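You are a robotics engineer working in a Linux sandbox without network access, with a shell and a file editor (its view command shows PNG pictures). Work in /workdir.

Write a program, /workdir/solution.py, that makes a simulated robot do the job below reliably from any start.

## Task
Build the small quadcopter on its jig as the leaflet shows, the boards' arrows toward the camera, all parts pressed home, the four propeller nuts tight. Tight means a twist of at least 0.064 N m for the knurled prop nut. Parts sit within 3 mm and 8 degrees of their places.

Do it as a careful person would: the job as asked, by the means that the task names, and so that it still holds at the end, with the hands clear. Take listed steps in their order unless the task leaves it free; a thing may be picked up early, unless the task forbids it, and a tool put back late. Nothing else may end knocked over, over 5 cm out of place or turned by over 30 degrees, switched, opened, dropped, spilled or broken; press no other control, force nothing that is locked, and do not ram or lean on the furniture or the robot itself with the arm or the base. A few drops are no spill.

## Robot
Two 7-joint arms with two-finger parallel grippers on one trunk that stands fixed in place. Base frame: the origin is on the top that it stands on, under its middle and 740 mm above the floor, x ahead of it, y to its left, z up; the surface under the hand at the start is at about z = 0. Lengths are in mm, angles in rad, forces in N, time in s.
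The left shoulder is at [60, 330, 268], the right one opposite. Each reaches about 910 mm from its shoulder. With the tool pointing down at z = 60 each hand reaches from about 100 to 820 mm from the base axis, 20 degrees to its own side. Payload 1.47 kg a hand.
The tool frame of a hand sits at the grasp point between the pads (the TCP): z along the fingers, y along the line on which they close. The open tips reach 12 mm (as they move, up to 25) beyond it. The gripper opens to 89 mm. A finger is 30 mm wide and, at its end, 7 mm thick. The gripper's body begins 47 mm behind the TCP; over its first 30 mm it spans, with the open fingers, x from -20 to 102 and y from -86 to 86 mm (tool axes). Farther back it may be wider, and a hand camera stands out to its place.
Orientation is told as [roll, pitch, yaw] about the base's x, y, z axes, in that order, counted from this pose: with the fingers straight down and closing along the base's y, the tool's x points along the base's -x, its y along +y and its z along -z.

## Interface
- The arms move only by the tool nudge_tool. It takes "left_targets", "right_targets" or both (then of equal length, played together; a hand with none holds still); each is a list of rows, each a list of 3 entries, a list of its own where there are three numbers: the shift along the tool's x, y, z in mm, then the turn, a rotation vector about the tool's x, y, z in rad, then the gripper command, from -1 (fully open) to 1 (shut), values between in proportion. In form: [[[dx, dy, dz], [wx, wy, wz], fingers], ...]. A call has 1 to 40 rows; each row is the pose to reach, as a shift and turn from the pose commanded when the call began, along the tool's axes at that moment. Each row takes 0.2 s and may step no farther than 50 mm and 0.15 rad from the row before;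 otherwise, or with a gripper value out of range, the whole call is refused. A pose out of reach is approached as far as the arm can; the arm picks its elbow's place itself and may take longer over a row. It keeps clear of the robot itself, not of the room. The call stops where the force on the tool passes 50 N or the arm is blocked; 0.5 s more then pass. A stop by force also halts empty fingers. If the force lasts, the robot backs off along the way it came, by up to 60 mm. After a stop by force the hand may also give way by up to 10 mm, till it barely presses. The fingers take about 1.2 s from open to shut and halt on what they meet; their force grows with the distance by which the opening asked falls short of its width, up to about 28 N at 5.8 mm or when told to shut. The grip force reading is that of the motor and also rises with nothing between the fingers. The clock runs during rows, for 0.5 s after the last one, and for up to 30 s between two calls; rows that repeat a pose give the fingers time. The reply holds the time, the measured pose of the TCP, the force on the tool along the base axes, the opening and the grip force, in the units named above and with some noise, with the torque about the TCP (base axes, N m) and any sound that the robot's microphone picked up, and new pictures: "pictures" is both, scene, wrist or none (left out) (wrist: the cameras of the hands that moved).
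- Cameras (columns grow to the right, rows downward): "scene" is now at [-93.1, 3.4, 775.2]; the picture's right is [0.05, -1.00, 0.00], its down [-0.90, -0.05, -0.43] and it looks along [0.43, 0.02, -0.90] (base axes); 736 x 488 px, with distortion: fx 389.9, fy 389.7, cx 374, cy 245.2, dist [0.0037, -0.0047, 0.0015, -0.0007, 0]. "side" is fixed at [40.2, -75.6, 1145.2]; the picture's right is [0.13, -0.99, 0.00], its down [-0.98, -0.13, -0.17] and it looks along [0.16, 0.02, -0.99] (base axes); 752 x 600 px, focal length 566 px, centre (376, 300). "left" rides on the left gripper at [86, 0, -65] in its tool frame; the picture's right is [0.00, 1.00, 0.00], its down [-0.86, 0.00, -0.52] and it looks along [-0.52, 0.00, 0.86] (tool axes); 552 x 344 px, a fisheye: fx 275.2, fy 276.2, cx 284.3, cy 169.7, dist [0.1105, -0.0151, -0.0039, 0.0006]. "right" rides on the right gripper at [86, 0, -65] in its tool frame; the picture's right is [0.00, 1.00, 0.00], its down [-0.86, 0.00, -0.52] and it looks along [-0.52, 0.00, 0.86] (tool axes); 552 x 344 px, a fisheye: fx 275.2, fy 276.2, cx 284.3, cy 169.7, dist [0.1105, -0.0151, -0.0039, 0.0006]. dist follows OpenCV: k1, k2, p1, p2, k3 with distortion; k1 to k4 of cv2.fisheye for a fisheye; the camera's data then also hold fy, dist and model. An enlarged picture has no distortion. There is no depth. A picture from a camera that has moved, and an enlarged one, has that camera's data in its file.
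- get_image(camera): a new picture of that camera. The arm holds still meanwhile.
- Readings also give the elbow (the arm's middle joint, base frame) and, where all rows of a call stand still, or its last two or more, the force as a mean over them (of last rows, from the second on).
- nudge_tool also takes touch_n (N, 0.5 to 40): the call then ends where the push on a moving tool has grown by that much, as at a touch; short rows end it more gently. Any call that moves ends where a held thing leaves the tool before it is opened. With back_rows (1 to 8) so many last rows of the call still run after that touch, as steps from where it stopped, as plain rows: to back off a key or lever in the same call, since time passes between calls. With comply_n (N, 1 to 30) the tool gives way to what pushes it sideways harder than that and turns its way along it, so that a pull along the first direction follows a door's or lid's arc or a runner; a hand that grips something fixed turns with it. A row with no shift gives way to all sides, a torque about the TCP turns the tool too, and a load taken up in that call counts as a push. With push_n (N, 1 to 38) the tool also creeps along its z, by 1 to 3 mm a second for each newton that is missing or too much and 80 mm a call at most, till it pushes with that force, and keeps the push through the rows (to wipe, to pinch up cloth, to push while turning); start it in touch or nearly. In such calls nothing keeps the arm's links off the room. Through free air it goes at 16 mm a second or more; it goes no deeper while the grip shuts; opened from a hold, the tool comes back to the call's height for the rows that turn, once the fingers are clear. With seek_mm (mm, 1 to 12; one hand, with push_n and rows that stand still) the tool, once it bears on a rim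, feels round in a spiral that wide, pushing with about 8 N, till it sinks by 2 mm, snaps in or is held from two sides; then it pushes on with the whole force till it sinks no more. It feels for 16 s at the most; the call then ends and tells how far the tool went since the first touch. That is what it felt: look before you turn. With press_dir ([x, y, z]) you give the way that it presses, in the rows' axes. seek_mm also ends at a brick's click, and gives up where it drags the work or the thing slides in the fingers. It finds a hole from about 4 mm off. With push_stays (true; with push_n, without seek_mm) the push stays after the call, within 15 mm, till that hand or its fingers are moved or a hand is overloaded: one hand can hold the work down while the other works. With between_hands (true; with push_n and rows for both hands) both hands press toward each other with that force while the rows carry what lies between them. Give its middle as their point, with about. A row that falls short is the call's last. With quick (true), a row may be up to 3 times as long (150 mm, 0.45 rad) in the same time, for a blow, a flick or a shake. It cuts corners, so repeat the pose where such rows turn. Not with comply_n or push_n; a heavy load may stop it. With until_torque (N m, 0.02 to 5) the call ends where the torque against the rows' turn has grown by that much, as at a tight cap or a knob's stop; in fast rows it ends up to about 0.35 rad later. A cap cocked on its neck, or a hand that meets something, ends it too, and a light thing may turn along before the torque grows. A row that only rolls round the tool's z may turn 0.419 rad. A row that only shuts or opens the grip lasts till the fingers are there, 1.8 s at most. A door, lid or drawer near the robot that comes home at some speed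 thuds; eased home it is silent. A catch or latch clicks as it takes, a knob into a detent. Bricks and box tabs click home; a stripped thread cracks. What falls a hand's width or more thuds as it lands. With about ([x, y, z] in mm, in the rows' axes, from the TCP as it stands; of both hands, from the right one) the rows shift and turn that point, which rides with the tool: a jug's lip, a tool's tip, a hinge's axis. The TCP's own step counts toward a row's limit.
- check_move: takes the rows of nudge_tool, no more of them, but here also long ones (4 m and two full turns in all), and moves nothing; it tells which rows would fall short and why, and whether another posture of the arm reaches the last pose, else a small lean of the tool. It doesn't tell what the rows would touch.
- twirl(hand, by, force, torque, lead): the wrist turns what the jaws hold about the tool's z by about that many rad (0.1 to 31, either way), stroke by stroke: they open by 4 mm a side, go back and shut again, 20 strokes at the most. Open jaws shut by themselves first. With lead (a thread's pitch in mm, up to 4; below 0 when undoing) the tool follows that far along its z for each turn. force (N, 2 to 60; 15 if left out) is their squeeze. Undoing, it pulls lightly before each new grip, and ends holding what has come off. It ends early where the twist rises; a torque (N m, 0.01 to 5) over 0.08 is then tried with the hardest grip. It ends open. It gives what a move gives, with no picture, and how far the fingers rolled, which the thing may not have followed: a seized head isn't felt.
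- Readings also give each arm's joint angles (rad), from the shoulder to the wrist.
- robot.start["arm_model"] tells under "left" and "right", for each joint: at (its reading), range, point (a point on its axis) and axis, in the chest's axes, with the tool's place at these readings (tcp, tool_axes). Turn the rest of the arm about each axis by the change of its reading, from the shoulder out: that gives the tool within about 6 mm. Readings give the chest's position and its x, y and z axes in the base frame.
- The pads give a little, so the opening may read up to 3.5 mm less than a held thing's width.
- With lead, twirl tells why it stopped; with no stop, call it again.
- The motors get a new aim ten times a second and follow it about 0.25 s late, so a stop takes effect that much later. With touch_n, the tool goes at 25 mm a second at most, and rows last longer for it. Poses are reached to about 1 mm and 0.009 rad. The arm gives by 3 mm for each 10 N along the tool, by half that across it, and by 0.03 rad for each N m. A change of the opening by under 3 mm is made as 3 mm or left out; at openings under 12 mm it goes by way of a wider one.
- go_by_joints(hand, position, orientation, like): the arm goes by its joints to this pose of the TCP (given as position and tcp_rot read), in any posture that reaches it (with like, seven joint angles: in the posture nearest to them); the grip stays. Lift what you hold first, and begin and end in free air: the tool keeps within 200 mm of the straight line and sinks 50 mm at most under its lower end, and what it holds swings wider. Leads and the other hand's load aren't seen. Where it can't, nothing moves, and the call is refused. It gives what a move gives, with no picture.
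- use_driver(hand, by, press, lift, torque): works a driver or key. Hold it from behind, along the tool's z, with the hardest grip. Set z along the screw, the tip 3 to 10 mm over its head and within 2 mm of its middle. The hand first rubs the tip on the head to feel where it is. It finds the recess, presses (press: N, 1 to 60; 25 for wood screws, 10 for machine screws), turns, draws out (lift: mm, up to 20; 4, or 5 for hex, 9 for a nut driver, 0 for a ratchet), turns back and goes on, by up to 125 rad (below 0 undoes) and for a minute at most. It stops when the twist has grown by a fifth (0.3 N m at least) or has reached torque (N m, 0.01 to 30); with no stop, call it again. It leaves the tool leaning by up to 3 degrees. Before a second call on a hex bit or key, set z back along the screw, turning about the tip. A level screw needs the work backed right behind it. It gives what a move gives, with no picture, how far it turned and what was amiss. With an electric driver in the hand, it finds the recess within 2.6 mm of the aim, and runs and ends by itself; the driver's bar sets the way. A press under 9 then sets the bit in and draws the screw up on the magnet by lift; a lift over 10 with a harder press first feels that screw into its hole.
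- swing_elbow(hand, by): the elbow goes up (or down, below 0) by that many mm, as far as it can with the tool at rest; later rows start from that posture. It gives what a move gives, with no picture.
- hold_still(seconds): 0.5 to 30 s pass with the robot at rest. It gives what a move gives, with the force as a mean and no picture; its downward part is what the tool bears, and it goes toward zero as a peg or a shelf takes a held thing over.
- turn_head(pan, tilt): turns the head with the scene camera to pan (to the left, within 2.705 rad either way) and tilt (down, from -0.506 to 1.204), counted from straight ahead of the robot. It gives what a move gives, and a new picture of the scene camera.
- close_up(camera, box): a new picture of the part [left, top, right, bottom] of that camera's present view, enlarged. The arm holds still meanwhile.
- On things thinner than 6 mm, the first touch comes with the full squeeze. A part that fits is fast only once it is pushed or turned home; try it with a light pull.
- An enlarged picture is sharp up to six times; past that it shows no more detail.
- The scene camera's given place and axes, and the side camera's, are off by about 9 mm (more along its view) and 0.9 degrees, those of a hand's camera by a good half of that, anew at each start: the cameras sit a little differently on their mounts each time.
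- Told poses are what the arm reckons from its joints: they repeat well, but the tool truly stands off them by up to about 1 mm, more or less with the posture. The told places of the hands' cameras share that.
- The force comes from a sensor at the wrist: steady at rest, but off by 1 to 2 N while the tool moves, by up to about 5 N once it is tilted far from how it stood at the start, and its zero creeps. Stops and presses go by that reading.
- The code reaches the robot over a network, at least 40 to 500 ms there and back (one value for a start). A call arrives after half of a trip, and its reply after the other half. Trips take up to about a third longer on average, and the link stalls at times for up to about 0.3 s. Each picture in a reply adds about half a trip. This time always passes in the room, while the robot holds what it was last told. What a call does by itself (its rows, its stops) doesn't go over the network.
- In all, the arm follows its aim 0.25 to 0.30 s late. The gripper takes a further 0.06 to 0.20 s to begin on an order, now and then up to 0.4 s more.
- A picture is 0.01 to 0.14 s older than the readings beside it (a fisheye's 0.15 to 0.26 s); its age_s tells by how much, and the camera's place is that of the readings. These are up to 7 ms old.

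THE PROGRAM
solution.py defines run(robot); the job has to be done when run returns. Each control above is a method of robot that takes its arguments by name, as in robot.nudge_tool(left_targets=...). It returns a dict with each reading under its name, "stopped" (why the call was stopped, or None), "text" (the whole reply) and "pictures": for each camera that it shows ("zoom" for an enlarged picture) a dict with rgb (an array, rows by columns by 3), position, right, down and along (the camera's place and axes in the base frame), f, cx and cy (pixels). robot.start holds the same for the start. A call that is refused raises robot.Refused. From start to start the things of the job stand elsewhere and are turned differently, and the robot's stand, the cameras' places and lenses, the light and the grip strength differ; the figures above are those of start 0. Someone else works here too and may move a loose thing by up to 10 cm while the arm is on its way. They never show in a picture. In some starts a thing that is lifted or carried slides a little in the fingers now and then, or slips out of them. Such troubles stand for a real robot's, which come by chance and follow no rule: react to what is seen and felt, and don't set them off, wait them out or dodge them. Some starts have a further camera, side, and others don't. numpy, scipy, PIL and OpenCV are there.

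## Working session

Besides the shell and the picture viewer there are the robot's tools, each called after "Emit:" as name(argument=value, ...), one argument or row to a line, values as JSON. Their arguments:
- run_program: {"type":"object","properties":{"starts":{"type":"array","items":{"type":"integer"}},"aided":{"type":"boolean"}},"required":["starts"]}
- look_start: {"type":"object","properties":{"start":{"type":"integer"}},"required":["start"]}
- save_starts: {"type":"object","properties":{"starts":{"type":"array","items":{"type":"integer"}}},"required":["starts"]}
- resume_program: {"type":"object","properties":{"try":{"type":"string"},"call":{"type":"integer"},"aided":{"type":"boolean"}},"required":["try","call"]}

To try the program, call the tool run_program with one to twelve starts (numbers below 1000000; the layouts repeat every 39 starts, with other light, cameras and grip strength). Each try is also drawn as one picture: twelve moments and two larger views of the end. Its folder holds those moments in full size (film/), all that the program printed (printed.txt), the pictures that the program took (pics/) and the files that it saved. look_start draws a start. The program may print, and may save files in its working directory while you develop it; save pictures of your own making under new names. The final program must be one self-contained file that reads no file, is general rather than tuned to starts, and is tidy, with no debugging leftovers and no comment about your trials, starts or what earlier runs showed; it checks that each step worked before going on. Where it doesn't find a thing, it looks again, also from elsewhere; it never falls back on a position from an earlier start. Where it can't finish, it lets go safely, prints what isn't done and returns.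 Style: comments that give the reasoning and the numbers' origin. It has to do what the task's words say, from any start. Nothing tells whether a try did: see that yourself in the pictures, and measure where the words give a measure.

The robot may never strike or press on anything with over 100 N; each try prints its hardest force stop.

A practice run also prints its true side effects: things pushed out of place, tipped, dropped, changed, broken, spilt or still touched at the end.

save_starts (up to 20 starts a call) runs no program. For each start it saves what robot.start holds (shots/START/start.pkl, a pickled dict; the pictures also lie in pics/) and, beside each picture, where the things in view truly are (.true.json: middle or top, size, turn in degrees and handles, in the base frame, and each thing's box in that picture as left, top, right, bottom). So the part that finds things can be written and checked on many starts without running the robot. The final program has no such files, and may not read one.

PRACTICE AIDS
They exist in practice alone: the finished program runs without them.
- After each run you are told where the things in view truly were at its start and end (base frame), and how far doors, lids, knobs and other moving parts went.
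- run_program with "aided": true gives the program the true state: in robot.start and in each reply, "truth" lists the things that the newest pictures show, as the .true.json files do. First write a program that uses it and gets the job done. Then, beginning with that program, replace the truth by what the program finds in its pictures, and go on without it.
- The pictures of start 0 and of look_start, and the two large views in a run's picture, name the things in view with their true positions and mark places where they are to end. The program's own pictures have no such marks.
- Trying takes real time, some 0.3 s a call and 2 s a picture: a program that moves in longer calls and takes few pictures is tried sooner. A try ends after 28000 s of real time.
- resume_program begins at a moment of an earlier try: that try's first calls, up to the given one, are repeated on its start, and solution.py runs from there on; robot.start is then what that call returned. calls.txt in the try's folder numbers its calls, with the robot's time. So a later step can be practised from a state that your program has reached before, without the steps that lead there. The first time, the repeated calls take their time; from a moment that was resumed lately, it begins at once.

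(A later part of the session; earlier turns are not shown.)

```bash
cd /workdir && cat src/60_seeing.py src/70_planning.py src/80_job.py
```

```text
# ---------------------------------------------------------------------------------------------
# Looking: the head's camera finds things, the hands' cameras measure them.
# ---------------------------------------------------------------------------------------------

LEAST_MERIT = 0.3           # true parts match with 0.4 to 0.9, most chance likenesses with less
LOOK_HEIGHT = 135           # of the TCP for a look from above


class Lookout:
    """Keeps the Room up to date."""

    def __init__(self, robot, mover):
        self.robot, self.mover, self.room = robot, mover, None
        self.head_view = None
        self.scene_correction, self.scene_wood = np.eye(4), WOOD_RATIOS
        self.unexplored = np.zeros((0, 3))  # points of the table that no camera has made out
        self.dismissed = []                 # sightings of the head that a close look did not bear out
        self.outdated = False               # whether something went missing since the head last looked

    # The first look round

    def scene_tiles(self, points, count):
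        """count by count overlapping enlargements of where the head sees these points."""
        pixels = self.head_view.project(points)
        low, high = np.clip([pixels.min(0), pixels.max(0)], 0, self.head_view.size)
        step = (high - low) / (count + 0.25)
        corners = (low + step * index for index in itertools.product(range(count), repeat=2))
        boxes = (np.r_[corner, np.minimum(corner + 1.25 * step, high)] for corner in corners)
        return [self.robot.close_up(camera="scene", box=box.tolist())["pictures"]["zoom"] for box in boxes]

    def spot_frame(self):
        """Finds the frame with the head's camera, turning the head if need be; gives pose and picture."""
        pan, tilt = self.robot.start["head pan, tilt"]
        for more_pan, more_tilt in ((0, 0), (0, -0.25), (0.6, -0.1), (-0.6, -0.1)):
            picture = self.robot.turn_head(pan=pan + more_pan, tilt=tilt + more_tilt)["pictures"]["scene"]
            self.scene_wood = wood_colour(picture["rgb"])[2]
            self.head_view = View(picture, wood=self.scene_wood)
            doubled = dict(picture, rgb=cv2.resize(picture["rgb"], None, fx=2, fy=2, interpolation=cv2.INTER_CUBIC),
                           **{key: 2 * picture[key] for key in ("f", "cx", "cy")})
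            rough = find_frame(View(doubled, wood=self.scene_wood))[1]
            if rough is not None:
                picture, = self.scene_tiles(carry(rough, ring_of(140, 0)), 1)
                merit, frame = find_frame(View(picture, wood=self.scene_wood))
                if merit > LEAST_MERIT:
                    return frame, picture
        raise Trouble("the frame is not to be seen")

    def survey(self):
        """Finds the frame, the leaflet and the parts."""
        mover = self.mover
        for arm in mover.arms:
            # The hands start high up, so they can swing aside at once.
            arm.swing(mover.parking(arm), arm.kin.posture(mover.parking(arm)))
        rough, picture = self.spot_frame()
        leaflet = find_leaflet(self.head_view, rough)
        self.room = mover.room = Room(rough, leaflet, [arm.kin.base for arm in mover.arms])
        for arm in mover.arms:
            mover.travel(arm, mover.parking(arm))
        tiles = self.scene_tiles(self.room.table_points(40), 3)
        self.take_up(min(mover.arms, key=lambda arm: mover.arm_cost(arm, rough)))
        # The frame as the hand measured it tells how the head's camera is off.
        view, frame = View(picture), self.room.frame
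        start = rough if frame[0, 0] < 0 else rough @ turn(z=np.pi)
        seen = refine([view], FRAME, frame, (6, 6, 9, 0.012, 0.012, 0.012), view.pose, start, (3, 2, 1.5, 1, 1, 0.7))
        self.scene_correction = frame @ inverse(seen.pose)
        self.take_in_scene(tiles)

    def take_up(self, arm):
        """Makes this the working arm. The first time, finds how its camera sits, and the frame.

        Four pictures with the hand turned tell the two apart.
        """
        self.mover.use(arm)
        if arm.frame is not None:
            return
        frame, shots = self.room.frame, []
        away = np.arctan2(*(frame[:3, 3] - arm.kin.base)[1::-1])
        for angle, aside in ((-2.3, 35), (-0.8, -35), (0.8, 35), (2.3, -35)):
            for nearer in (0, 50, 100):
                tool = (shift(frame[0, 3], frame[1, 3], 160) @ turn(z=away) @ shift(-nearer, aside)
                        @ turn(z=angle + np.pi) @ FINGERS_DOWN)
                if self.mover.workable(arm, tool):
                    self.mover.travel(arm, tool)
                    shots.append((arm.pose, arm.photo(frame[:3, 3], 120)))
                    break
        arm.mount, arm.frame = hand_eye(shots, self.room.assembly(), frame)
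        arm.wood = np.median([wood_colour(picture["rgb"])[2] for _, picture in shots], axis=0)
        self.room.frame = arm.frame

    # Keeping track of the loose parts

    def take_in(self, views, kinds, barred=()):
        """Looks for these kinds in the views, and forgets parts that are not where they were."""
        room, found, shown = self.room, [], []
        masks = [room.masked(view) for view in views]
        for (view, masked), part in itertools.product(zip(views, masks), room.loose):
            if view.lookup(~masked, part.cloud()[::10]).mean() > 0.8:
                merit, pose = locate(view, part.kind, swivelled(part.kind, part.pose, (-0.1, 0, 0.1)), 12)
                found.append(Part(part.kind, pose, merit))
                shown.append(part)
        room.loose = [part for part in room.loose if part not in shown]
        for kind in [kind for kind in KINDS if kind in kinds or any(p.kind is kind and p.merit < 0.5 for p in found)]:
            for view, masked in zip(views, masks):
                found += sightings(view, kind, lambda points: room.on_table(points) & ~view.lookup(masked, points))
        # A large part that convinces goes first, since a patch on it may look like a small one.
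        for part in sorted(found, key=lambda part: -part.merit - (part.merit > 0.5 and part.kind.radius > 25)):
            rivals = room.loose + [other for other in barred if other.kind is part.kind]
            if part.merit > LEAST_MERIT and not any(overlap(part, other) for other in rivals):
                room.add(part)

    def take_in_scene(self, tiles):
        room = self.room
        views = [View(picture, self.scene_correction, wood=self.scene_wood) for picture in tiles]
        self.take_in(views, KINDS, self.dismissed)
        room.overviews, room.last_sight = [room.sight(view) for view in views], None
        points = room.table_points(12)
        self.unexplored = points[~np.any([view.lookup(room.known(view), points) for view in views], axis=0)]
        self.outdated = False

    def look_down_on(self, point, dislike=lambda direction, slant: 0.0, height=LOOK_HEIGHT):
        """Brings a hand camera over a point and gives its arm.

        dislike rates the direction from the point to the camera and how slanted the sight is.
        """
        mover, options = self.mover, []
        for arm, yaw, back in itertools.product(mover.arms, np.arange(16) * np.pi / 8, (0, 60, -50, 125)):
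            tool = shift(point[0], point[1], height) @ turn(z=yaw) @ FINGERS_DOWN @ shift(back)
            slant = np.arctan2(86 + back, height + 65)
            options.append((mover.arm_cost(arm, tool) + abs(back) / 40 + dislike(yaw + np.pi, slant), arm, tool))
        possible = ((arm, tool) for _, arm, tool in sorted(options, key=lambda option: option[0])
                    if self.room.clearance(carry(tool, mover.hand_points(arm))) > 15
                    and not any(solid.hides(np.array([point]), carry(tool, HAND_CAMERA[:3, 3]))[0]
                                for solid in self.room.tall)
                    and mover.workable(arm, tool))
        for arm, tool in itertools.islice(possible, 4):
            try:
                self.take_up(arm)
                mover.travel(arm, tool)
                return arm
            except Trouble as trouble:
                print(f"Trying another view: {trouble}.")
        raise Trouble("no hand camera gets there")

    def look_round(self, arm, point, radius, kind):
        view = arm.view(point, radius)
        self.take_in([view], [kind] + self.room.wanting())
        self.room.last_sight = self.room.sight(view)

    def explore(self, kind):
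        """Looks with a hand at the largest patch of table, near the jig, that has not been made out."""
        points = self.unexplored
        near = spatial.KDTree(points).query_ball_point(points, 90)
        best = np.argmax([len(patch) for patch in near] - np.linalg.norm(points - self.room.frame[:3, 3], axis=1) / 5)
        self.unexplored = np.delete(points, near[best], axis=0)
        try:
            self.look_round(self.look_down_on(points[best], height=220), points[best], 140, kind)
        except Trouble as trouble:
            print(f"A patch of the table stays unseen: {trouble}.")

    def find(self, kind):
        """A loose part of this kind. If none is known, looks again with the head and then the hands."""
        mover, rescans = self.mover, 0
        while not any(part.kind is kind for part in self.room.loose):
            if len(self.unexplored) and not self.outdated:
                self.explore(kind)
            elif rescans < 2:
                mover.use(None)
                self.take_in_scene(self.scene_tiles(self.room.table_points(40), 3))
                rescans += 1
            else:
                raise Hopeless(f"no {kind.name} is to be seen")
        return min((part for part in self.room.loose if part.kind is kind),
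                   key=lambda part: mover.arm_cost(mover.active or mover.arms[0], part.pose)
                   - 100 * min(part.merit, 0.55))

    def examine(self, part):
        """Measures a loose part and its surroundings from close by; gives it as it is now."""
        if part.measured:
            return part
        kind, place = part.kind, part.centre()
        try:
            arm = self.look_down_on(place, self.dislike_for(part, []))
            self.look_round(arm, place, 110, kind)
            found = [other for other in self.room.loose
                     if other.kind is kind and other.merit > 0.42 and np.linalg.norm(other.centre() - place) < 25]
            if not found:
                raise Trouble(f"the {kind.name} is not where it was seen")
            part, views = found[0], []
            for _ in range(4):
                if views:
                    arm = self.look_down_on(part.centre(), self.dislike_for(part, views))
                views.append(arm.view(part.centre(), kind.radius + 10))
                if measure(part, views):
                    part.measured = True
                    return part
            raise Trouble(f"the {kind.name} cannot be made out")
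        except Trouble:
            self.dismissed.append(part)
            self.room.loose = [other for other in self.room.loose if other.kind is not kind or not overlap(other, part)]
            self.outdated |= part.merit > 0.5
            raise

    @staticmethod
    def dislike_for(part, views):
        """Another look should come from another side; the receiver's LED shows in a slanted one."""
        earlier = [np.arctan2(*(view.eye - part.centre())[1::-1]) for view in views]
        face = np.arctan2(part.pose[1, 1], part.pose[0, 1])

        def dislike(direction, slant):
            cost = sum(4 * np.cos(direction - other) for other in earlier)
            if part.kind is RECEIVER and lean(part.pose) > 1:
                cost += 4 * abs(np.cos(2 * (direction - face))) + 10 * abs(slant - 0.65)
            return cost
        return dislike


# ---------------------------------------------------------------------------------------------
# Choosing how to take a part and where to set it.
# ---------------------------------------------------------------------------------------------

MARGINS = (5.0, 0.0), (2.5, 3.0)    # room for each finger beside the part, and what it costs
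RELEASE_MARGIN = 2.5
TIPPED = np.radians(12)             # a part stood up is let go this far from upright; it rights itself
BEARABLE_COST = 30                  # beyond it, a part is rather moved to a free spot first


def finger_pose(kind, x, z, tilt):
    """The tool's pose with the +x corner of its tips at (x, 0, z), tilted about y."""
    return shift(x, 0, z) @ turn(y=tilt) @ FINGERS_DOWN @ shift(FINGER_HALF_WIDTH, 0, -tip_reach(kind.width))


def upright_grips(kind, tilts=(0.0,)):
    """(cost, the tool's pose in the part's axes) for a part that stands as it is mounted."""
    grips = []
    for way, tilt, flip in itertools.product(range(kind.ways), tilts, (0, 1)):
        if tilt == 0 and flip:
            continue
        # A tilted finger is centred on the part where it is widest, 5 mm above its low corner.
        corner = FINGER_HALF_WIDTH if tilt == 0 else 5 / np.tan(2 * tilt)
        for aside in ((0, -2.5, 2.5) if kind is RECEIVER and tilt == 0 else (0,)):
            grips.append((12 * tilt + 0.2 * abs(aside), turn(z=way * 2 * np.pi / kind.ways)
                          @ finger_pose(kind, corner + aside, kind.tips, tilt) @ turn(z=flip * np.pi)))
    return grips


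def lying_grips(kind, slants):
    """The same for a part that lies on its +x side; slant is the tool's angle from the part's z."""
    grips = []
    for slant, flip in itertools.product(slants, (0, 1)):
        if kind is ANTENNA:
            depth, along = 7.4, 58.2 + (FINGER_HALF_WIDTH if slant > 1.5 else -7.4 / np.tan(2 * slant))
        else:
            # The tips' other corner has to clear the table when the part stands.
            depth = kind.cloud[:, 0].max() - 0.7
            along = (2 * FINGER_HALF_WIDTH * np.sin(slant - TIPPED) + 0.7) / np.cos(TIPPED)
            along = along if slant < 1.5 else kind.middle[2] + FINGER_HALF_WIDTH
        grips.append((5 * abs(slant - slants[0]), finger_pose(kind, depth, along, -slant) @ turn(z=flip * np.pi)))
    return grips


class Move:
    """An arm takes a part with a grip and sets it at goal, which is on the seat if there is one."""

    def __init__(self, cost, arm, part, grip, margin, goal, seat):
        self.cost, self.arm, self.part, self.grip = cost, arm, part, grip
        self.margin, self.goal, self.seat = margin, goal, seat


class Planner:
    def __init__(self, bench):
        self.bench, self.room = bench, bench.room
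        self.refused = []                   # (arm, tool pose) that the robot could not take

    def workable(self, arm, tool):
        for other, pose in self.refused:
            step = as_step(inverse(pose) @ tool)
            if other is arm and np.linalg.norm(step[:3]) < 12 and np.linalg.norm(step[3:]) < 0.3:
                return False
        return all(arm.kin.posture(pose) is not None for pose in (tool, self.bench.lifted(arm, tool)))

    def best_move(self, part, grips, goals, seat=None, without=()):
        """The cheapest move of a part to one of these poses, which lie at one place; or None."""
        kind, room = part.kind, self.room
        here, there = (room.cloud_near(carry(pose, kind.middle), [part, *without]) for pose in (part.pose, goals[0]))
        picks, known, best, tried = [], {}, None, 0
        for (extra, grip), (margin, dearer) in itertools.product(grips, MARGINS):
            cost = extra + dearer + room.risk(part.pose @ grip, kind.width + 2 * margin, kind.width, here)
            picks += [(cost + self.bench.arm_cost(arm, part.pose @ grip), arm, grip, margin)
                      for arm in self.bench.arms if cost < np.inf]

        def setting_cost(arm, tool):
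            key = tuple(np.rint(tool[:3] * [20, 20, 20, 1]).astype(int).ravel())
            if key not in known:
                known[key] = room.risk(tool, kind.width + 2 * RELEASE_MARGIN, kind.width, there)
            return known[key] + self.bench.arm_cost(arm, tool) - 4 * (arm is not self.bench.active)

        for cost, arm, grip, margin in sorted(picks, key=lambda pick: pick[0]):
            if best and (cost > best.cost or tried > 5):
                break
            if not self.workable(arm, part.pose @ grip):
                continue
            tried += best is not None
            for more, goal in sorted(((setting_cost(arm, goal @ grip), goal) for goal in goals), key=lambda e: e[0]):
                if cost + more >= (best.cost if best else np.inf):
                    break
                if self.workable(arm, goal @ grip):
                    best = Move(cost + more, arm, part, grip, margin, goal, seat)
        return best

    def to_seat(self, part, seat):
        kind, goals = part.kind, [self.room.frame @ pose for pose in seat.poses]
        if lean(part.pose) < 0.3:
            return self.best_move(part, upright_grips(kind), goals, seat)
        if kind is ANTENNA:
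            return self.best_move(part, lying_grips(kind, (0.55, 0.68)), goals, seat)
        return None

    def free_spots(self, part):
        """The table's roomiest spots in easy reach, apart from one another."""
        bench, room = self.bench, self.room
        points = bench.table_points()
        things = np.vstack([room.cloud_near(room.frame[:3, 3])[::10]] + [other.cloud()[::10] for other in room.loose])
        taken = np.vstack([points[~room.seen_free(points)], things])
        roominess = np.min([solid.distance(points + [0, 0, 10]) - 60 for solid in room.tall + room.rack], axis=0)
        roominess = np.minimum(roominess, spatial.KDTree(taken[:, :2]).query(points[:, :2])[0])
        costs = np.array([min(bench.arm_cost(arm, shift(*point)) for arm in bench.arms) for point in points])
        costs += np.linalg.norm(points - room.frame[:3, 3], axis=1) / 150 - np.minimum(roominess, 90) / 8
        costs[(roominess < part.kind.radius + 12) | room.outside(points)] = np.inf
        for _ in range(5):
            spot = points[costs.argmin()]
            if costs.min() < np.inf:
                yield spot * [1, 1, 0]
            costs[np.linalg.norm(points - spot, axis=1) < 90] = np.inf

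    def to_table(self, part, seat, stand_up, without=()):
        """A move to a free spot, from where the part can go on to its seat, if one is given."""
        kind = part.kind
        if stand_up:
            edge = shift(kind.cloud[:, 0].max())
            grips, rest, after = lying_grips(kind, (0.7, 0.83)), edge @ turn(y=TIPPED) @ inverse(edge), np.eye(4)
        elif lean(part.pose) < 0.3:
            grips, rest, after = upright_grips(kind, (0, 0.2, 0.35)), np.eye(4), np.eye(4)
        else:
            grips, rest, after = lying_grips(kind, (np.pi / 2, 1.3)), kind.rests[0], kind.rests[0]
        for spot in self.free_spots(part):
            origin = shift(*-carry(after, kind.middle)[:2])
            places = [shift(*spot) @ turn(z=angle) @ origin for angle in np.arange(12) * np.pi / 6]
            while places:
                move = self.best_move(part, grips, [place @ rest for place in places], without=without)
                if move is None:
                    break
                place = min(places, key=lambda place: np.abs(place @ rest - move.goal).sum())
                move.after = place @ after
                if seat is None or self.can_go_on(part, move.after, seat):
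                    return move
                places = [other for other in places if other is not place]
        return None

    def can_go_on(self, part, pose, seat):
        """Whether a part would have an easy way to its seat from this pose."""
        now, part.pose = part.pose, pose
        move = self.to_seat(part, seat)
        if lean(pose) > 0.3 and part.kind is not ANTENNA:
            move = self.to_table(part, None, True)
        part.pose = now
        return move is not None and move.cost < BEARABLE_COST

    def next_move(self, part, seat):
        """The move that brings a part to its seat, or nearer to that."""
        lying = lean(part.pose) > 0.3 and part.kind is not ANTENNA
        move = self.to_table(part, seat, True) if lying else self.to_seat(part, seat)
        if move is None or move.cost > BEARABLE_COST:
            detour = self.to_table(part, seat, False)
            if detour and (move is None or detour.cost < move.cost - 8):
                move = detour
        return move

    def in_the_way(self, part):
        """The loose parts round this one, the nearest first."""
        tree = spatial.KDTree(part.cloud())
        gaps = [(tree.query(other.cloud())[0].min(), other) for other in self.room.loose if other is not part]
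        return [other for gap, other in sorted(gaps, key=lambda entry: entry[0]) if gap < 25]


# ---------------------------------------------------------------------------------------------
# The job.
# ---------------------------------------------------------------------------------------------

class Job:
    def __init__(self, robot):
        self.robot = robot
        self.bench = Bench(robot)
        self.bench.survey()
        self.room = self.bench.room
        self.planner = Planner(self.bench)

    def holds(self, move):
        """The pads give, so the opening reads up to 3.5 mm under the part's width."""
        return -4.5 < move.arm.width - move.part.kind.width < 1.5

    def pick(self, move):
        arm, part, kind = move.arm, move.part, move.part.kind
        self.bench.use(arm)
        self.bench.calibrate(arm)
        tool = part.pose @ move.grip
        self.bench.travel(arm, self.bench.lifted(arm, tool))
        if not arm.can_glide(tool):
            self.planner.refused.append((arm, tool))
            raise Trouble(f"the {arm.side} arm cannot get down to the {kind.name}")
        # A last look from just above, in the posture of the grasp, takes out the arm's own error.
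        tips = carry(tool, hand_model(kind.width, kind.width)[1])[:, 2].min()
        rise = self.room.cloud_near(part.centre())[:, 2]
        rise = max(part.cloud()[:, 2].max(), 20) + 10 - tips
        arm.glide(shift(z=rise) @ tool, opening=kind.width + 2 * move.margin, pace=25)
        view = arm.view(part.centre(), kind.radius + 8)
        start = match(view, kind, [part.pose], 3, 0.3)[1]
        fit = refine([view], kind.shape, start, (1.5, 1.5, 0.2, 0.002, 0.002, 0.01 if kind.period else 0.001))
        if fit.share < 0.4:
            raise Trouble(f"the {kind.name} has moved")
        part.pose = fit.pose
        tool = part.pose @ move.grip
        arm.glide(shift(z=rise - 6) @ tool, pace=10)
        if not arm.glide(tool, pace=2.5, touch_n=4):
            if arm.pose[2, 3] - tool[2, 3] > 2:
                raise Trouble(f"the fingers met something beside the {kind.name}")
            arm.glide(shift(z=1.0) @ arm.pose)
        arm.set_opening(0)
        if not self.holds(move):
            arm.set_opening(kind.width + 2 * move.margin)
            raise Trouble(f"the fingers missed the {kind.name}")
        # The pads centre the part between them; along x and z it is where it lay.
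        move.grip = move.grip @ shift(*(inverse(tool) @ arm.pose)[:3, 3] * [1, 0, 1])
        self.room.loose.remove(part)
        arm.glide(shift(z=14) @ arm.aim, pace=5)

    def carry_over(self, move, height):
        """Carries the part to that height above its goal."""
        arm, load = move.arm, carry(inverse(move.grip), move.part.kind.cloud)
        tool = move.goal @ move.grip
        self.bench.travel(arm, self.bench.lifted(arm, tool, load), load)
        if self.holds(move):
            arm.glide(shift(z=height) @ tool, pace=25)
        if not self.holds(move):
            raise Trouble(f"the {move.part.kind.name} has slipped out")

    def measure_grip(self, move, view):
        """Finds in a picture how the part sits in the fingers."""
        arm, kind = move.arm, move.part.kind
        pads = arm.pose @ shift(z=tip_reach(kind.width) - 5)
        expected = arm.pose @ inverse(move.grip)
        fit = refine([view], kind.shape, expected, (1.0, 0.5, 0.5, 0.004, 0.008, 0.005), pads)
        move.grip = inverse(fit.pose) @ arm.pose
        return fit

    def align(self, move):
        """The tool's pose that has the part on its seat, from one picture of both."""
        arm, kind = move.arm, move.part.kind
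        held = arm.pose @ inverse(move.grip)
        middle = (carry(held, kind.middle) + move.goal[:3, 3] + [0, 0, move.seat.entry]) / 2
        view = arm.view(middle, max(kind.radius + 10, 36))
        self.measure_grip(move, view)
        view.screens += placed(kind.shape, arm.pose @ inverse(move.grip))
        on_frame = inverse(self.room.frame) @ move.goal
        frame = refine([view], self.room.assembly(), arm.frame, (1, 1, 0.4, 0.001, 0.001, 0.002),
                       shift(*move.goal[:3, 3])).pose
        return frame @ on_frame @ move.grip

    def put_down(self, move):
        arm, part = move.arm, move.part
        self.carry_over(move, 25)
        self.measure_grip(move, arm.view(carry(arm.pose @ inverse(move.grip), part.kind.middle), part.kind.radius + 8))
        tool = move.goal @ move.grip
        arm.glide(shift(z=5) @ tool, pace=10)
        if not arm.glide(shift(z=-1.5) @ tool, pace=0.8, touch_n=2.5):
            arm.glide(shift(z=0.5) @ arm.pose)
        arm.set_opening(part.kind.width + 10)
        arm.glide(shift(z=35) @ arm.aim, pace=12)
        part.pose = move.after
        self.room.loose.append(part)

    def mount(self, seat):
        """Brings a part to a seat. Tells whether it sits there."""
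        for _ in range(10):
            try:
                part = self.bench.examine(self.bench.find(seat.kind))
                move = self.planner.next_move(part, seat)
                if move is None:
                    raise Trouble(f"the {seat.kind.name} cannot be gripped")
                self.pick(move)
                if move.seat is None:
                    self.put_down(move)
                elif self.insert(move):
                    return True
            except Trouble as trouble:
                print(f"{seat.name}: {trouble}")
        return False


def run(robot):
    job = Job(robot)
    for seat in SEATS:
        job.mount(seat)
```

```bash
cd /workdir && cat dev/hooks.py dev/exp5.py dev/dv.py build.sh; diff src_v1/50_arm.py src/50_arm.py | head -80
```

```text
# ---- development hooks ----
import os, pickle, time, sys
np.set_printoptions(precision=2, suppress=True, linewidth=170)
os.makedirs('dbg', exist_ok=True)
class Logged:
    def __init__(s, robot, n=0, start=None): s._r = robot; s.n = n; s.start = start or robot.start; s.Refused = robot.Refused; s.t = 0; s.t0 = time.time()
    def __getstate__(s): return {'n': s.n, 'start': s.start}
    def __getattr__(s, name):
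        if name.startswith('_'): raise AttributeError(name)
        f = getattr(s._r, name)
        def call(**k):
            try: r = f(**k)
            except s.Refused as e: log('REFUSED', name, e); raise
            s.n += 1
            s.t = r.get('time_s', s.t)
            extra = [l for l in r['text'].split('\n') if l and not l.startswith(('left', 'right', 'chest', 'head', 'time_s', 'picture', 'stopped in row')) and name not in ('close_up', 'turn_head') and 'every row is in reach' not in l]
            if extra: log(name, extra)
            if name == 'check_move' and 'short' in r['text']: log(r['text'])
            return r
        return call
R = None
def log(*a): print(f'[{R.n} {R.t:.0f}s {time.time()-R.t0:.0f}r]', *a, flush=True)
def overlay(view, items, name):
    im = np.clip(view.rgb * min(2.5, 110 / view.rgb.mean()), 0, 255).astype(np.uint8)
    for shape, pose in items:
        for u, v in view.edges_of(shape, pose, 1.0)[1]: cv2.circle(im, (int(u * 16), int(v * 16)), 10, (0, 255, 255), -1, cv2.LINE_AA, 4)
    cv2.imwrite(f'dbg/{R.n:04d}_{name}.jpg', im[..., ::-1])
_refine = refine
def refine(views, shape, pose, slack, axes=None, *a, **k):
    fit = _refine(views, shape, pose, slack, axes, *a, **k); who = sys._getframe(1).f_code.co_name
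    if who not in ('hand_eye',):
        ax = shift(*pose[:3, 3]) if axes is None else axes
        log(f'  fit {who} {fit.share:.2f}', as_step(inverse(ax) @ fit.pose @ inverse(pose) @ ax) * [1, 1, 1, 57.3, 57.3, 57.3]); overlay(views[-1], [(shape, fit.pose)], who)
    return fit
def traced(owner, name, show):
    f = getattr(owner, name) if not isinstance(owner, dict) else owner[name]
    def g(*a, **k):
        t = time.time(); r = f(*a, **k); x = show(r, *a)
        if x is not None: log(name, x, f'({time.time()-t:.0f}r)')
        return r
    if isinstance(owner, dict): owner[name] = g
    else: setattr(owner, name, g)
def brief(p): return f"{p.kind.name[:4]}{np.rint(p.centre()).astype(int).tolist()}{p.merit*100:.0f}".replace(' ', '')
def movetext(m): return m and f"{m.arm.side} {brief(m.part)} cost {m.cost:.1f} margin {m.margin} lean {np.pi-lean(m.part.pose@m.grip):.2f}->{np.pi-lean(m.goal@m.grip):.2f} goal {m.goal[:3,3]} {'seat' if m.seat else 'table'}"
traced(globals(), 'hand_eye', lambda r, *a: (as_step(inverse(HAND_CAMERA) @ r[0] @ HAND_CAMERA) * [1, 1, 1, 57.3, 57.3, 57.3], r[1][:3, 3], round(heading(r[1]) * 57.3, 2)))
traced(globals(), 'arrow_turn', lambda r, *a: round(float(r[0]), 2))
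traced(globals(), 'led_turn', lambda r, *a: round(float(r[0]), 2))
traced(Bench, 'take_in_scene', lambda r, b, *a: ' '.join(brief(p) for p in sorted(b.room.loose, key=lambda p: p.kind.name)))
traced(Bench, 'look_round', lambda r, b, arm, pt, *a: f'{arm.side} {np.rint(pt)} ' + ' '.join(brief(p) for p in b.room.loose if np.linalg.norm(p.centre() - pt) < 140))
traced(Planner, 'next_move', lambda r, *a: movetext(r) or 'none')
traced(Job, 'pick', lambda r, j, m: f'width {m.arm.width} force {m.arm.reply[m.arm.side+"_gripper_force"]}')
class P(pickle.Pickler):
    def persistent_id(s, o):
        if isinstance(o, Kind): return ('k', KINDS.index(o))
        if isinstance(o, Seat): return ('s', SEATS.index(o))
        if isinstance(o, type) and o.__name__ in globals() and globals()[o.__name__] is o: return ('c', o.__name__)
class U(pickle.Unpickler):
    def persistent_load(s, i): return KINDS[i[1]] if i[0] == 'k' else SEATS[i[1]] if i[0] == 's' else globals()[i[1]]
def checkpoint(job, i):
    for v in [x[0] for x in job.room.overviews + ([job.room.last_sight] if job.room.last_sight else [])]:
        v._fields, v._tints, v.rgb, v.smooth = {}, None, None, None
    os.makedirs('/workdir/states', exist_ok=True)
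    R._r and P(open(f'/workdir/states/{os.path.basename(os.getcwd())}_{R.n}.pkl', 'wb')).dump((job, i))
    log('==== step', i, SEATS[i].name if i < len(SEATS) else 'end')
def begin(robot, resume):
    global R
    if resume:
        job, i = U(open(f'/workdir/states/{resume}.pkl', 'rb')).load(); R = job.robot
        R._r, R.Refused, R.t, R.t0 = robot, robot.Refused, 0, time.time()
        return job, i
    R = Logged(robot)
    return Job(R), 0
RESUME='010_start10_243'
VAR=[0]
_ug = upright_grips
def upright_grips(kind, tilts=(0.0,)):
    g = _ug(kind, tilts)
    if kind is GUARD and tilts == (0.0,): g = [x for i, x in enumerate(g) if i % 6 == 3]
    return g
def insert(self, move):
    arm, seat, kind = move.arm, move.seat, move.part.kind
    self.carry_over(move, seat.entry + 12)
    target = self.align(move)
    def st(tag): log('   ', tag, 'err', arm.pose[:3,3]-target[:3,3], 'F', arm.force, 'T', arm.reply[arm.side+'_wrist_torque'], 'w', arm.width, (arm.reply['stopped'] or '')[:40])
    def pic():
        view = arm.view(carry(move.goal, kind.middle), max(40, kind.radius + 10)); view.screens += placed(self.room.assembly(), arm.frame)
        refine([view], kind.shape, move.goal, (1, 1, 3, .03, .03, .03), reaches=(3, 2, 1.5, 1, .6, .4))
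    v = VAR[0]
    if kind is GUARD and v: target = target @ shift(1.2)
    arm.glide(shift(z=seat.entry + 2) @ target, pace=5); st('above')
    if kind is GUARD and v == 0:
        arm.glide(shift(z=-10) @ target, pace=1.0, touch_n=4); st('touch 4')
        if arm.pose[2, 3] - target[2, 3] > 4:
            arm.set_opening(kind.width + 5); pic()
            arm.glide(shift(z=1.5) @ target, pace=2); st('down'); arm.set_opening(0)
        for f in (15, 28, 40):
            arm.glide(shift(z=-16) @ target, pace=1.0, touch_n=f); st(f'touch {f}')
        arm.glide(shift(z=2.5) @ arm.aim, shift(z=2.5) @ arm.aim, shift(z=2.5) @ arm.aim, pace=1.0); st('pull')
        arm.glide(shift(z=-16) @ target, pace=1.0, touch_n=38); st(f'touch again')
    elif kind is GUARD and v == 1:
        arm.glide(shift(z=-10) @ target, pace=1.0, touch_n=4); st('touch 4')
        arm.set_opening(kind.width + 5); pic()
        arm.glide(shift(z=2) @ target @ shift(-1.2), pace=2); st('down'); arm.set_opening(0)
        arm.glide(shift(z=-16) @ target @ shift(-1.2), pace=1.0, touch_n=38); st(f'touch 38')
    elif kind is GUARD and v == 2:
        arm.glide(shift(z=-10) @ target, pace=1.0, touch_n=3); st('touch 3')
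        arm.glide(arm.aim, arm.aim, push_n=35, seek_mm=2); st('seek'); arm.aim = arm.pose
    elif kind is NUT:
        arm.glide(shift(z=-2) @ target, pace=1.0, touch_n=4); st('touch 4')
        arm.set_opening(kind.width + 6); pic()
        spin = lambda a: target @ turn(z=a)
        q7 = arm.q[6]; sign = np.sign(arm.kin.axes[6] @ arm.kin.tool[:3, 2]); log('q7', q7, sign)
        lo, hi = (-2.75 - q7 * sign, 2.75 - q7 * sign)
        arm.glide(target); at = 0.0
        def roll(to, opening, **k):
            nonlocal at
            n = int(np.ceil(abs(to - at) / 0.41)); grip = 1 - 2 * opening / 89
            rows = [[[0, 0, 0], [0, 0, 0], grip]] + [[[0, 0, 0], [0, 0, float((to - at) * (i + 1) / n)], grip] for i in range(n)]
            arm.opening = opening
            arm.note(self.robot.nudge_tool(**{arm.side + '_targets': rows}, **k)); at = (arm.q[6] - q7) * sign; arm.aim = arm.pose
        for i in range(6):
            roll(lo, kind.width + 6); st(f'back {at:.2f}')
            roll(hi, 0, until_torque=0.04); st(f'forth {at:.2f}')
            if arm.reply['stopped']: break
        roll(lo, kind.width + 6)
        for i in range(3):
            r = arm.note(self.robot.twirl(hand=arm.side, by=31, force=15, torque=0.075, lead=0.8)); st('twirl'); log(arm.q)
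            if r['stopped']: break
        arm.opening = arm.width; arm.aim = arm.pose
        arm.set_opening(0)
        for i in range(6):
            arm.glide(*[arm.aim @ turn(z=0.05)] * 4); st('step')
    else:
        arm.glide(shift(z=-10) @ target, pace=1.0, touch_n=6); st(f'touch 6')
        arm.glide(shift(z=-14) @ target, pace=1.0, touch_n=34); st(f'touch 34')
        arm.glide(shift(z=2.5) @ arm.aim, shift(z=2.5) @ arm.aim, shift(z=2.5) @ arm.aim, pace=1.0); st('pull')
        arm.glide(shift(z=-14) @ target, pace=1.0, touch_n=30); st(f'touch 30')
    arm.set_opening(kind.width + 2 * RELEASE_MARGIN)
    arm.glide(shift(z=45) @ arm.aim, pace=15)
    pic()
    self.room.mounted.append(Part(kind, inverse(self.room.frame) @ move.goal))
    return True
Job.insert = insert
def run(robot):
    job, first = begin(robot, RESUME)
    job.room.loose = [p for p in job.room.loose if not (p.kind is GUARD and p.centre()[0] < 250)] 
    job.room.loose.append(Part(GUARD, shift(542, 600, 0)))
    job.mount(SEATS[18]); job.mount(SEATS[19])
    for v, i in enumerate((6, 7, 8)):
        VAR[0] = v; checkpoint(job, i); job.mount(SEATS[i])
    job.mount(SEATS[10]); checkpoint(job, 14); job.mount(SEATS[14])
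import sys,glob,json,pickle,os
for f in sorted(glob.glob('/workdir/src/*.py')): exec(compile(open(f).read(),f,'exec'))
np.set_printoptions(precision=2,suppress=True,linewidth=160)
def loadpic(f):
    p=json.load(open(f[:-4]+'.json')); p['rgb']=cv2.imread(f)[...,::-1].copy(); return p
def draw(view,items,up=1,crop=None,gain=1.0):
    im=cv2.resize(np.clip(view.rgb*gain,0,255).astype(np.uint8),None,fx=up,fy=up,interpolation=cv2.INTER_CUBIC)
    for shape,pose in items:
        _,px,_=view.edges_of(shape,pose,1.0)
        for u,v in (px+.5)*up-.5: cv2.circle(im,(int(u*16),int(v*16)),12,(0,255,255),-1,cv2.LINE_AA,4)
    return im
def save(ims,cols=3,name='/workdir/v/a.png'):
    h=max(i.shape[0] for i in ims); w=max(i.shape[1] for i in ims); o=[]
    for i in ims:
        c=np.zeros((h,w,3),np.uint8); c[:i.shape[0],:i.shape[1]]=i; o.append(c)
    while len(o)%cols: o.append(o[0]*0)
    cv2.imwrite(name,np.vstack([np.hstack(o[i:i+cols]) for i in range(0,len(o),cols)])[...,::-1])
def fitdims(build,dims,obs,free=None,rounds=(1.2,.8,.6,.4,.3,.3),slack=(5,5,5,.05,.05,.05),prior=1.0,verbose=True):
    """obs: list of [views, pose, (slack)]; joint fit of the dims and the poses."""
    dims=dict(dims); free=list(free or dims); d0=np.array([dims[k] for k in free]); n=len(free)
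    steps=[np.zeros(6) for o in obs]; base=[o[1].copy() for o in obs]
    def P(i,s): return shift(*base[i][:3,3])@as_pose(s)@shift(*-base[i][:3,3])@base[i]
    def pts(sh,eye): 
        c=[c for s in sh for c in s.outline(eye,.7)]; return np.vstack([a for a,b in c])
    for reach in rounds:
        H=np.zeros((n+6*len(obs),)*2); g=np.zeros(len(H)); sh=build(dims); errs=[]
        shs=[build({**dims,k:dims[k]+1e-4}) for k in free]
        for i,o in enumerate(obs):
            pose=P(i,steps[i])
            for v in o[0]:
                eye=carry(inverse(pose),v.eye); p,t,seen=visible_edges(sh,eye,.7,placed(v.screens,inverse(pose)))
                px=v.project(carry(pose,p)); run=v.project(carry(pose,p+.05*t))-px; sc=v.scale(pose[:3,3])
                seen&=v.shows(px,4)&(np.linalg.norm(run,axis=1)>.015*sc); nr=unit(run)[:,::-1]*[1,-1]
                span=max(2,reach*sc); e=v.nearest_edges(px[seen],nr[seen],span); w=np.nan_to_num(np.clip(1-(e/span)**2,0,1)**2); errs.append(e/sc)
                J=np.zeros((seen.sum(),len(H)))
                for k,s2 in enumerate(shs):
                    p2=pts(s2,eye)
                    if len(p2)==len(p): J[:,k]=(((v.project(carry(pose,p2))-px)*nr).sum(1)/1e-4)[seen]
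                for k in range(6):
                    d=np.zeros(6); d[k]=1e-4; J[:,n+6*i+k]=(((v.project(carry(P(i,steps[i]+d),p))-px)*nr).sum(1)/1e-4)[seen]
                H+=J.T@(J*w[:,None]); g+=J.T@(np.nan_to_num(e)*w)
            sl=np.array(o[2] if len(o)>2 else slack,float); idx=n+6*i+np.arange(6); H[idx,idx]+=sl**-2; g[idx]-=steps[i]/sl**2
        cur=np.array([dims[k] for k in free]); H[np.arange(n),np.arange(n)]+=prior**-2; g[:n]-=(cur-d0)/prior**2
        x=np.linalg.solve(H,g)
        for k,dx in zip(free,x): dims[k]+=dx
        for i in range(len(obs)): steps[i]+=x[n+6*i:n+6*i+6]
    sd=np.sqrt(np.diag(np.linalg.inv(H)))
    if verbose: print(' '.join(f'{k}={dims[k]:.2f}({s:.2f})' for k,s in zip(free,sd))); print('inl',[round(float(np.mean(np.abs(e)<.15)),2) for e in errs])
    return dims,[P(i,s) for i,s in enumerate(steps)]
#!/bin/bash
# build.sh [extra dev file]  -> solution.py
cd /workdir; cat src/*.py $@ > solution.py; python3 -m py_compile solution.py
14a15,18
> class Hopeless(Exception):
>     """A step cannot be done."""
> 
> 
116c120,121
<         self.force = np.array(reply[self.side + "_ft_force"])
---
>         self.squeeze = reply[self.side + "_gripper_force"]
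>         self.twist = reply[self.side + "_wrist_torque"][2]
150a156,168
> 
>     def lowest(self):
>         """The height of the fingers' lowest corner."""
>         return carry(self.aim, hand_model(round(self.opening), round(self.opening))[1])[:, 2].min()
> 
>     def heard_snap(self):
>         return "heard: snap" in self.reply["text"]
> 
>     def twirl(self, **options):
>         """Turns what is between the fingers. Tells whether its twist ended that."""
>         self.note(self.robot.twirl(hand=self.side, **options))
>         self.aim, self.opening = self.pose, self.width
>         return "twist" in (self.reply["stopped"] or "")
```

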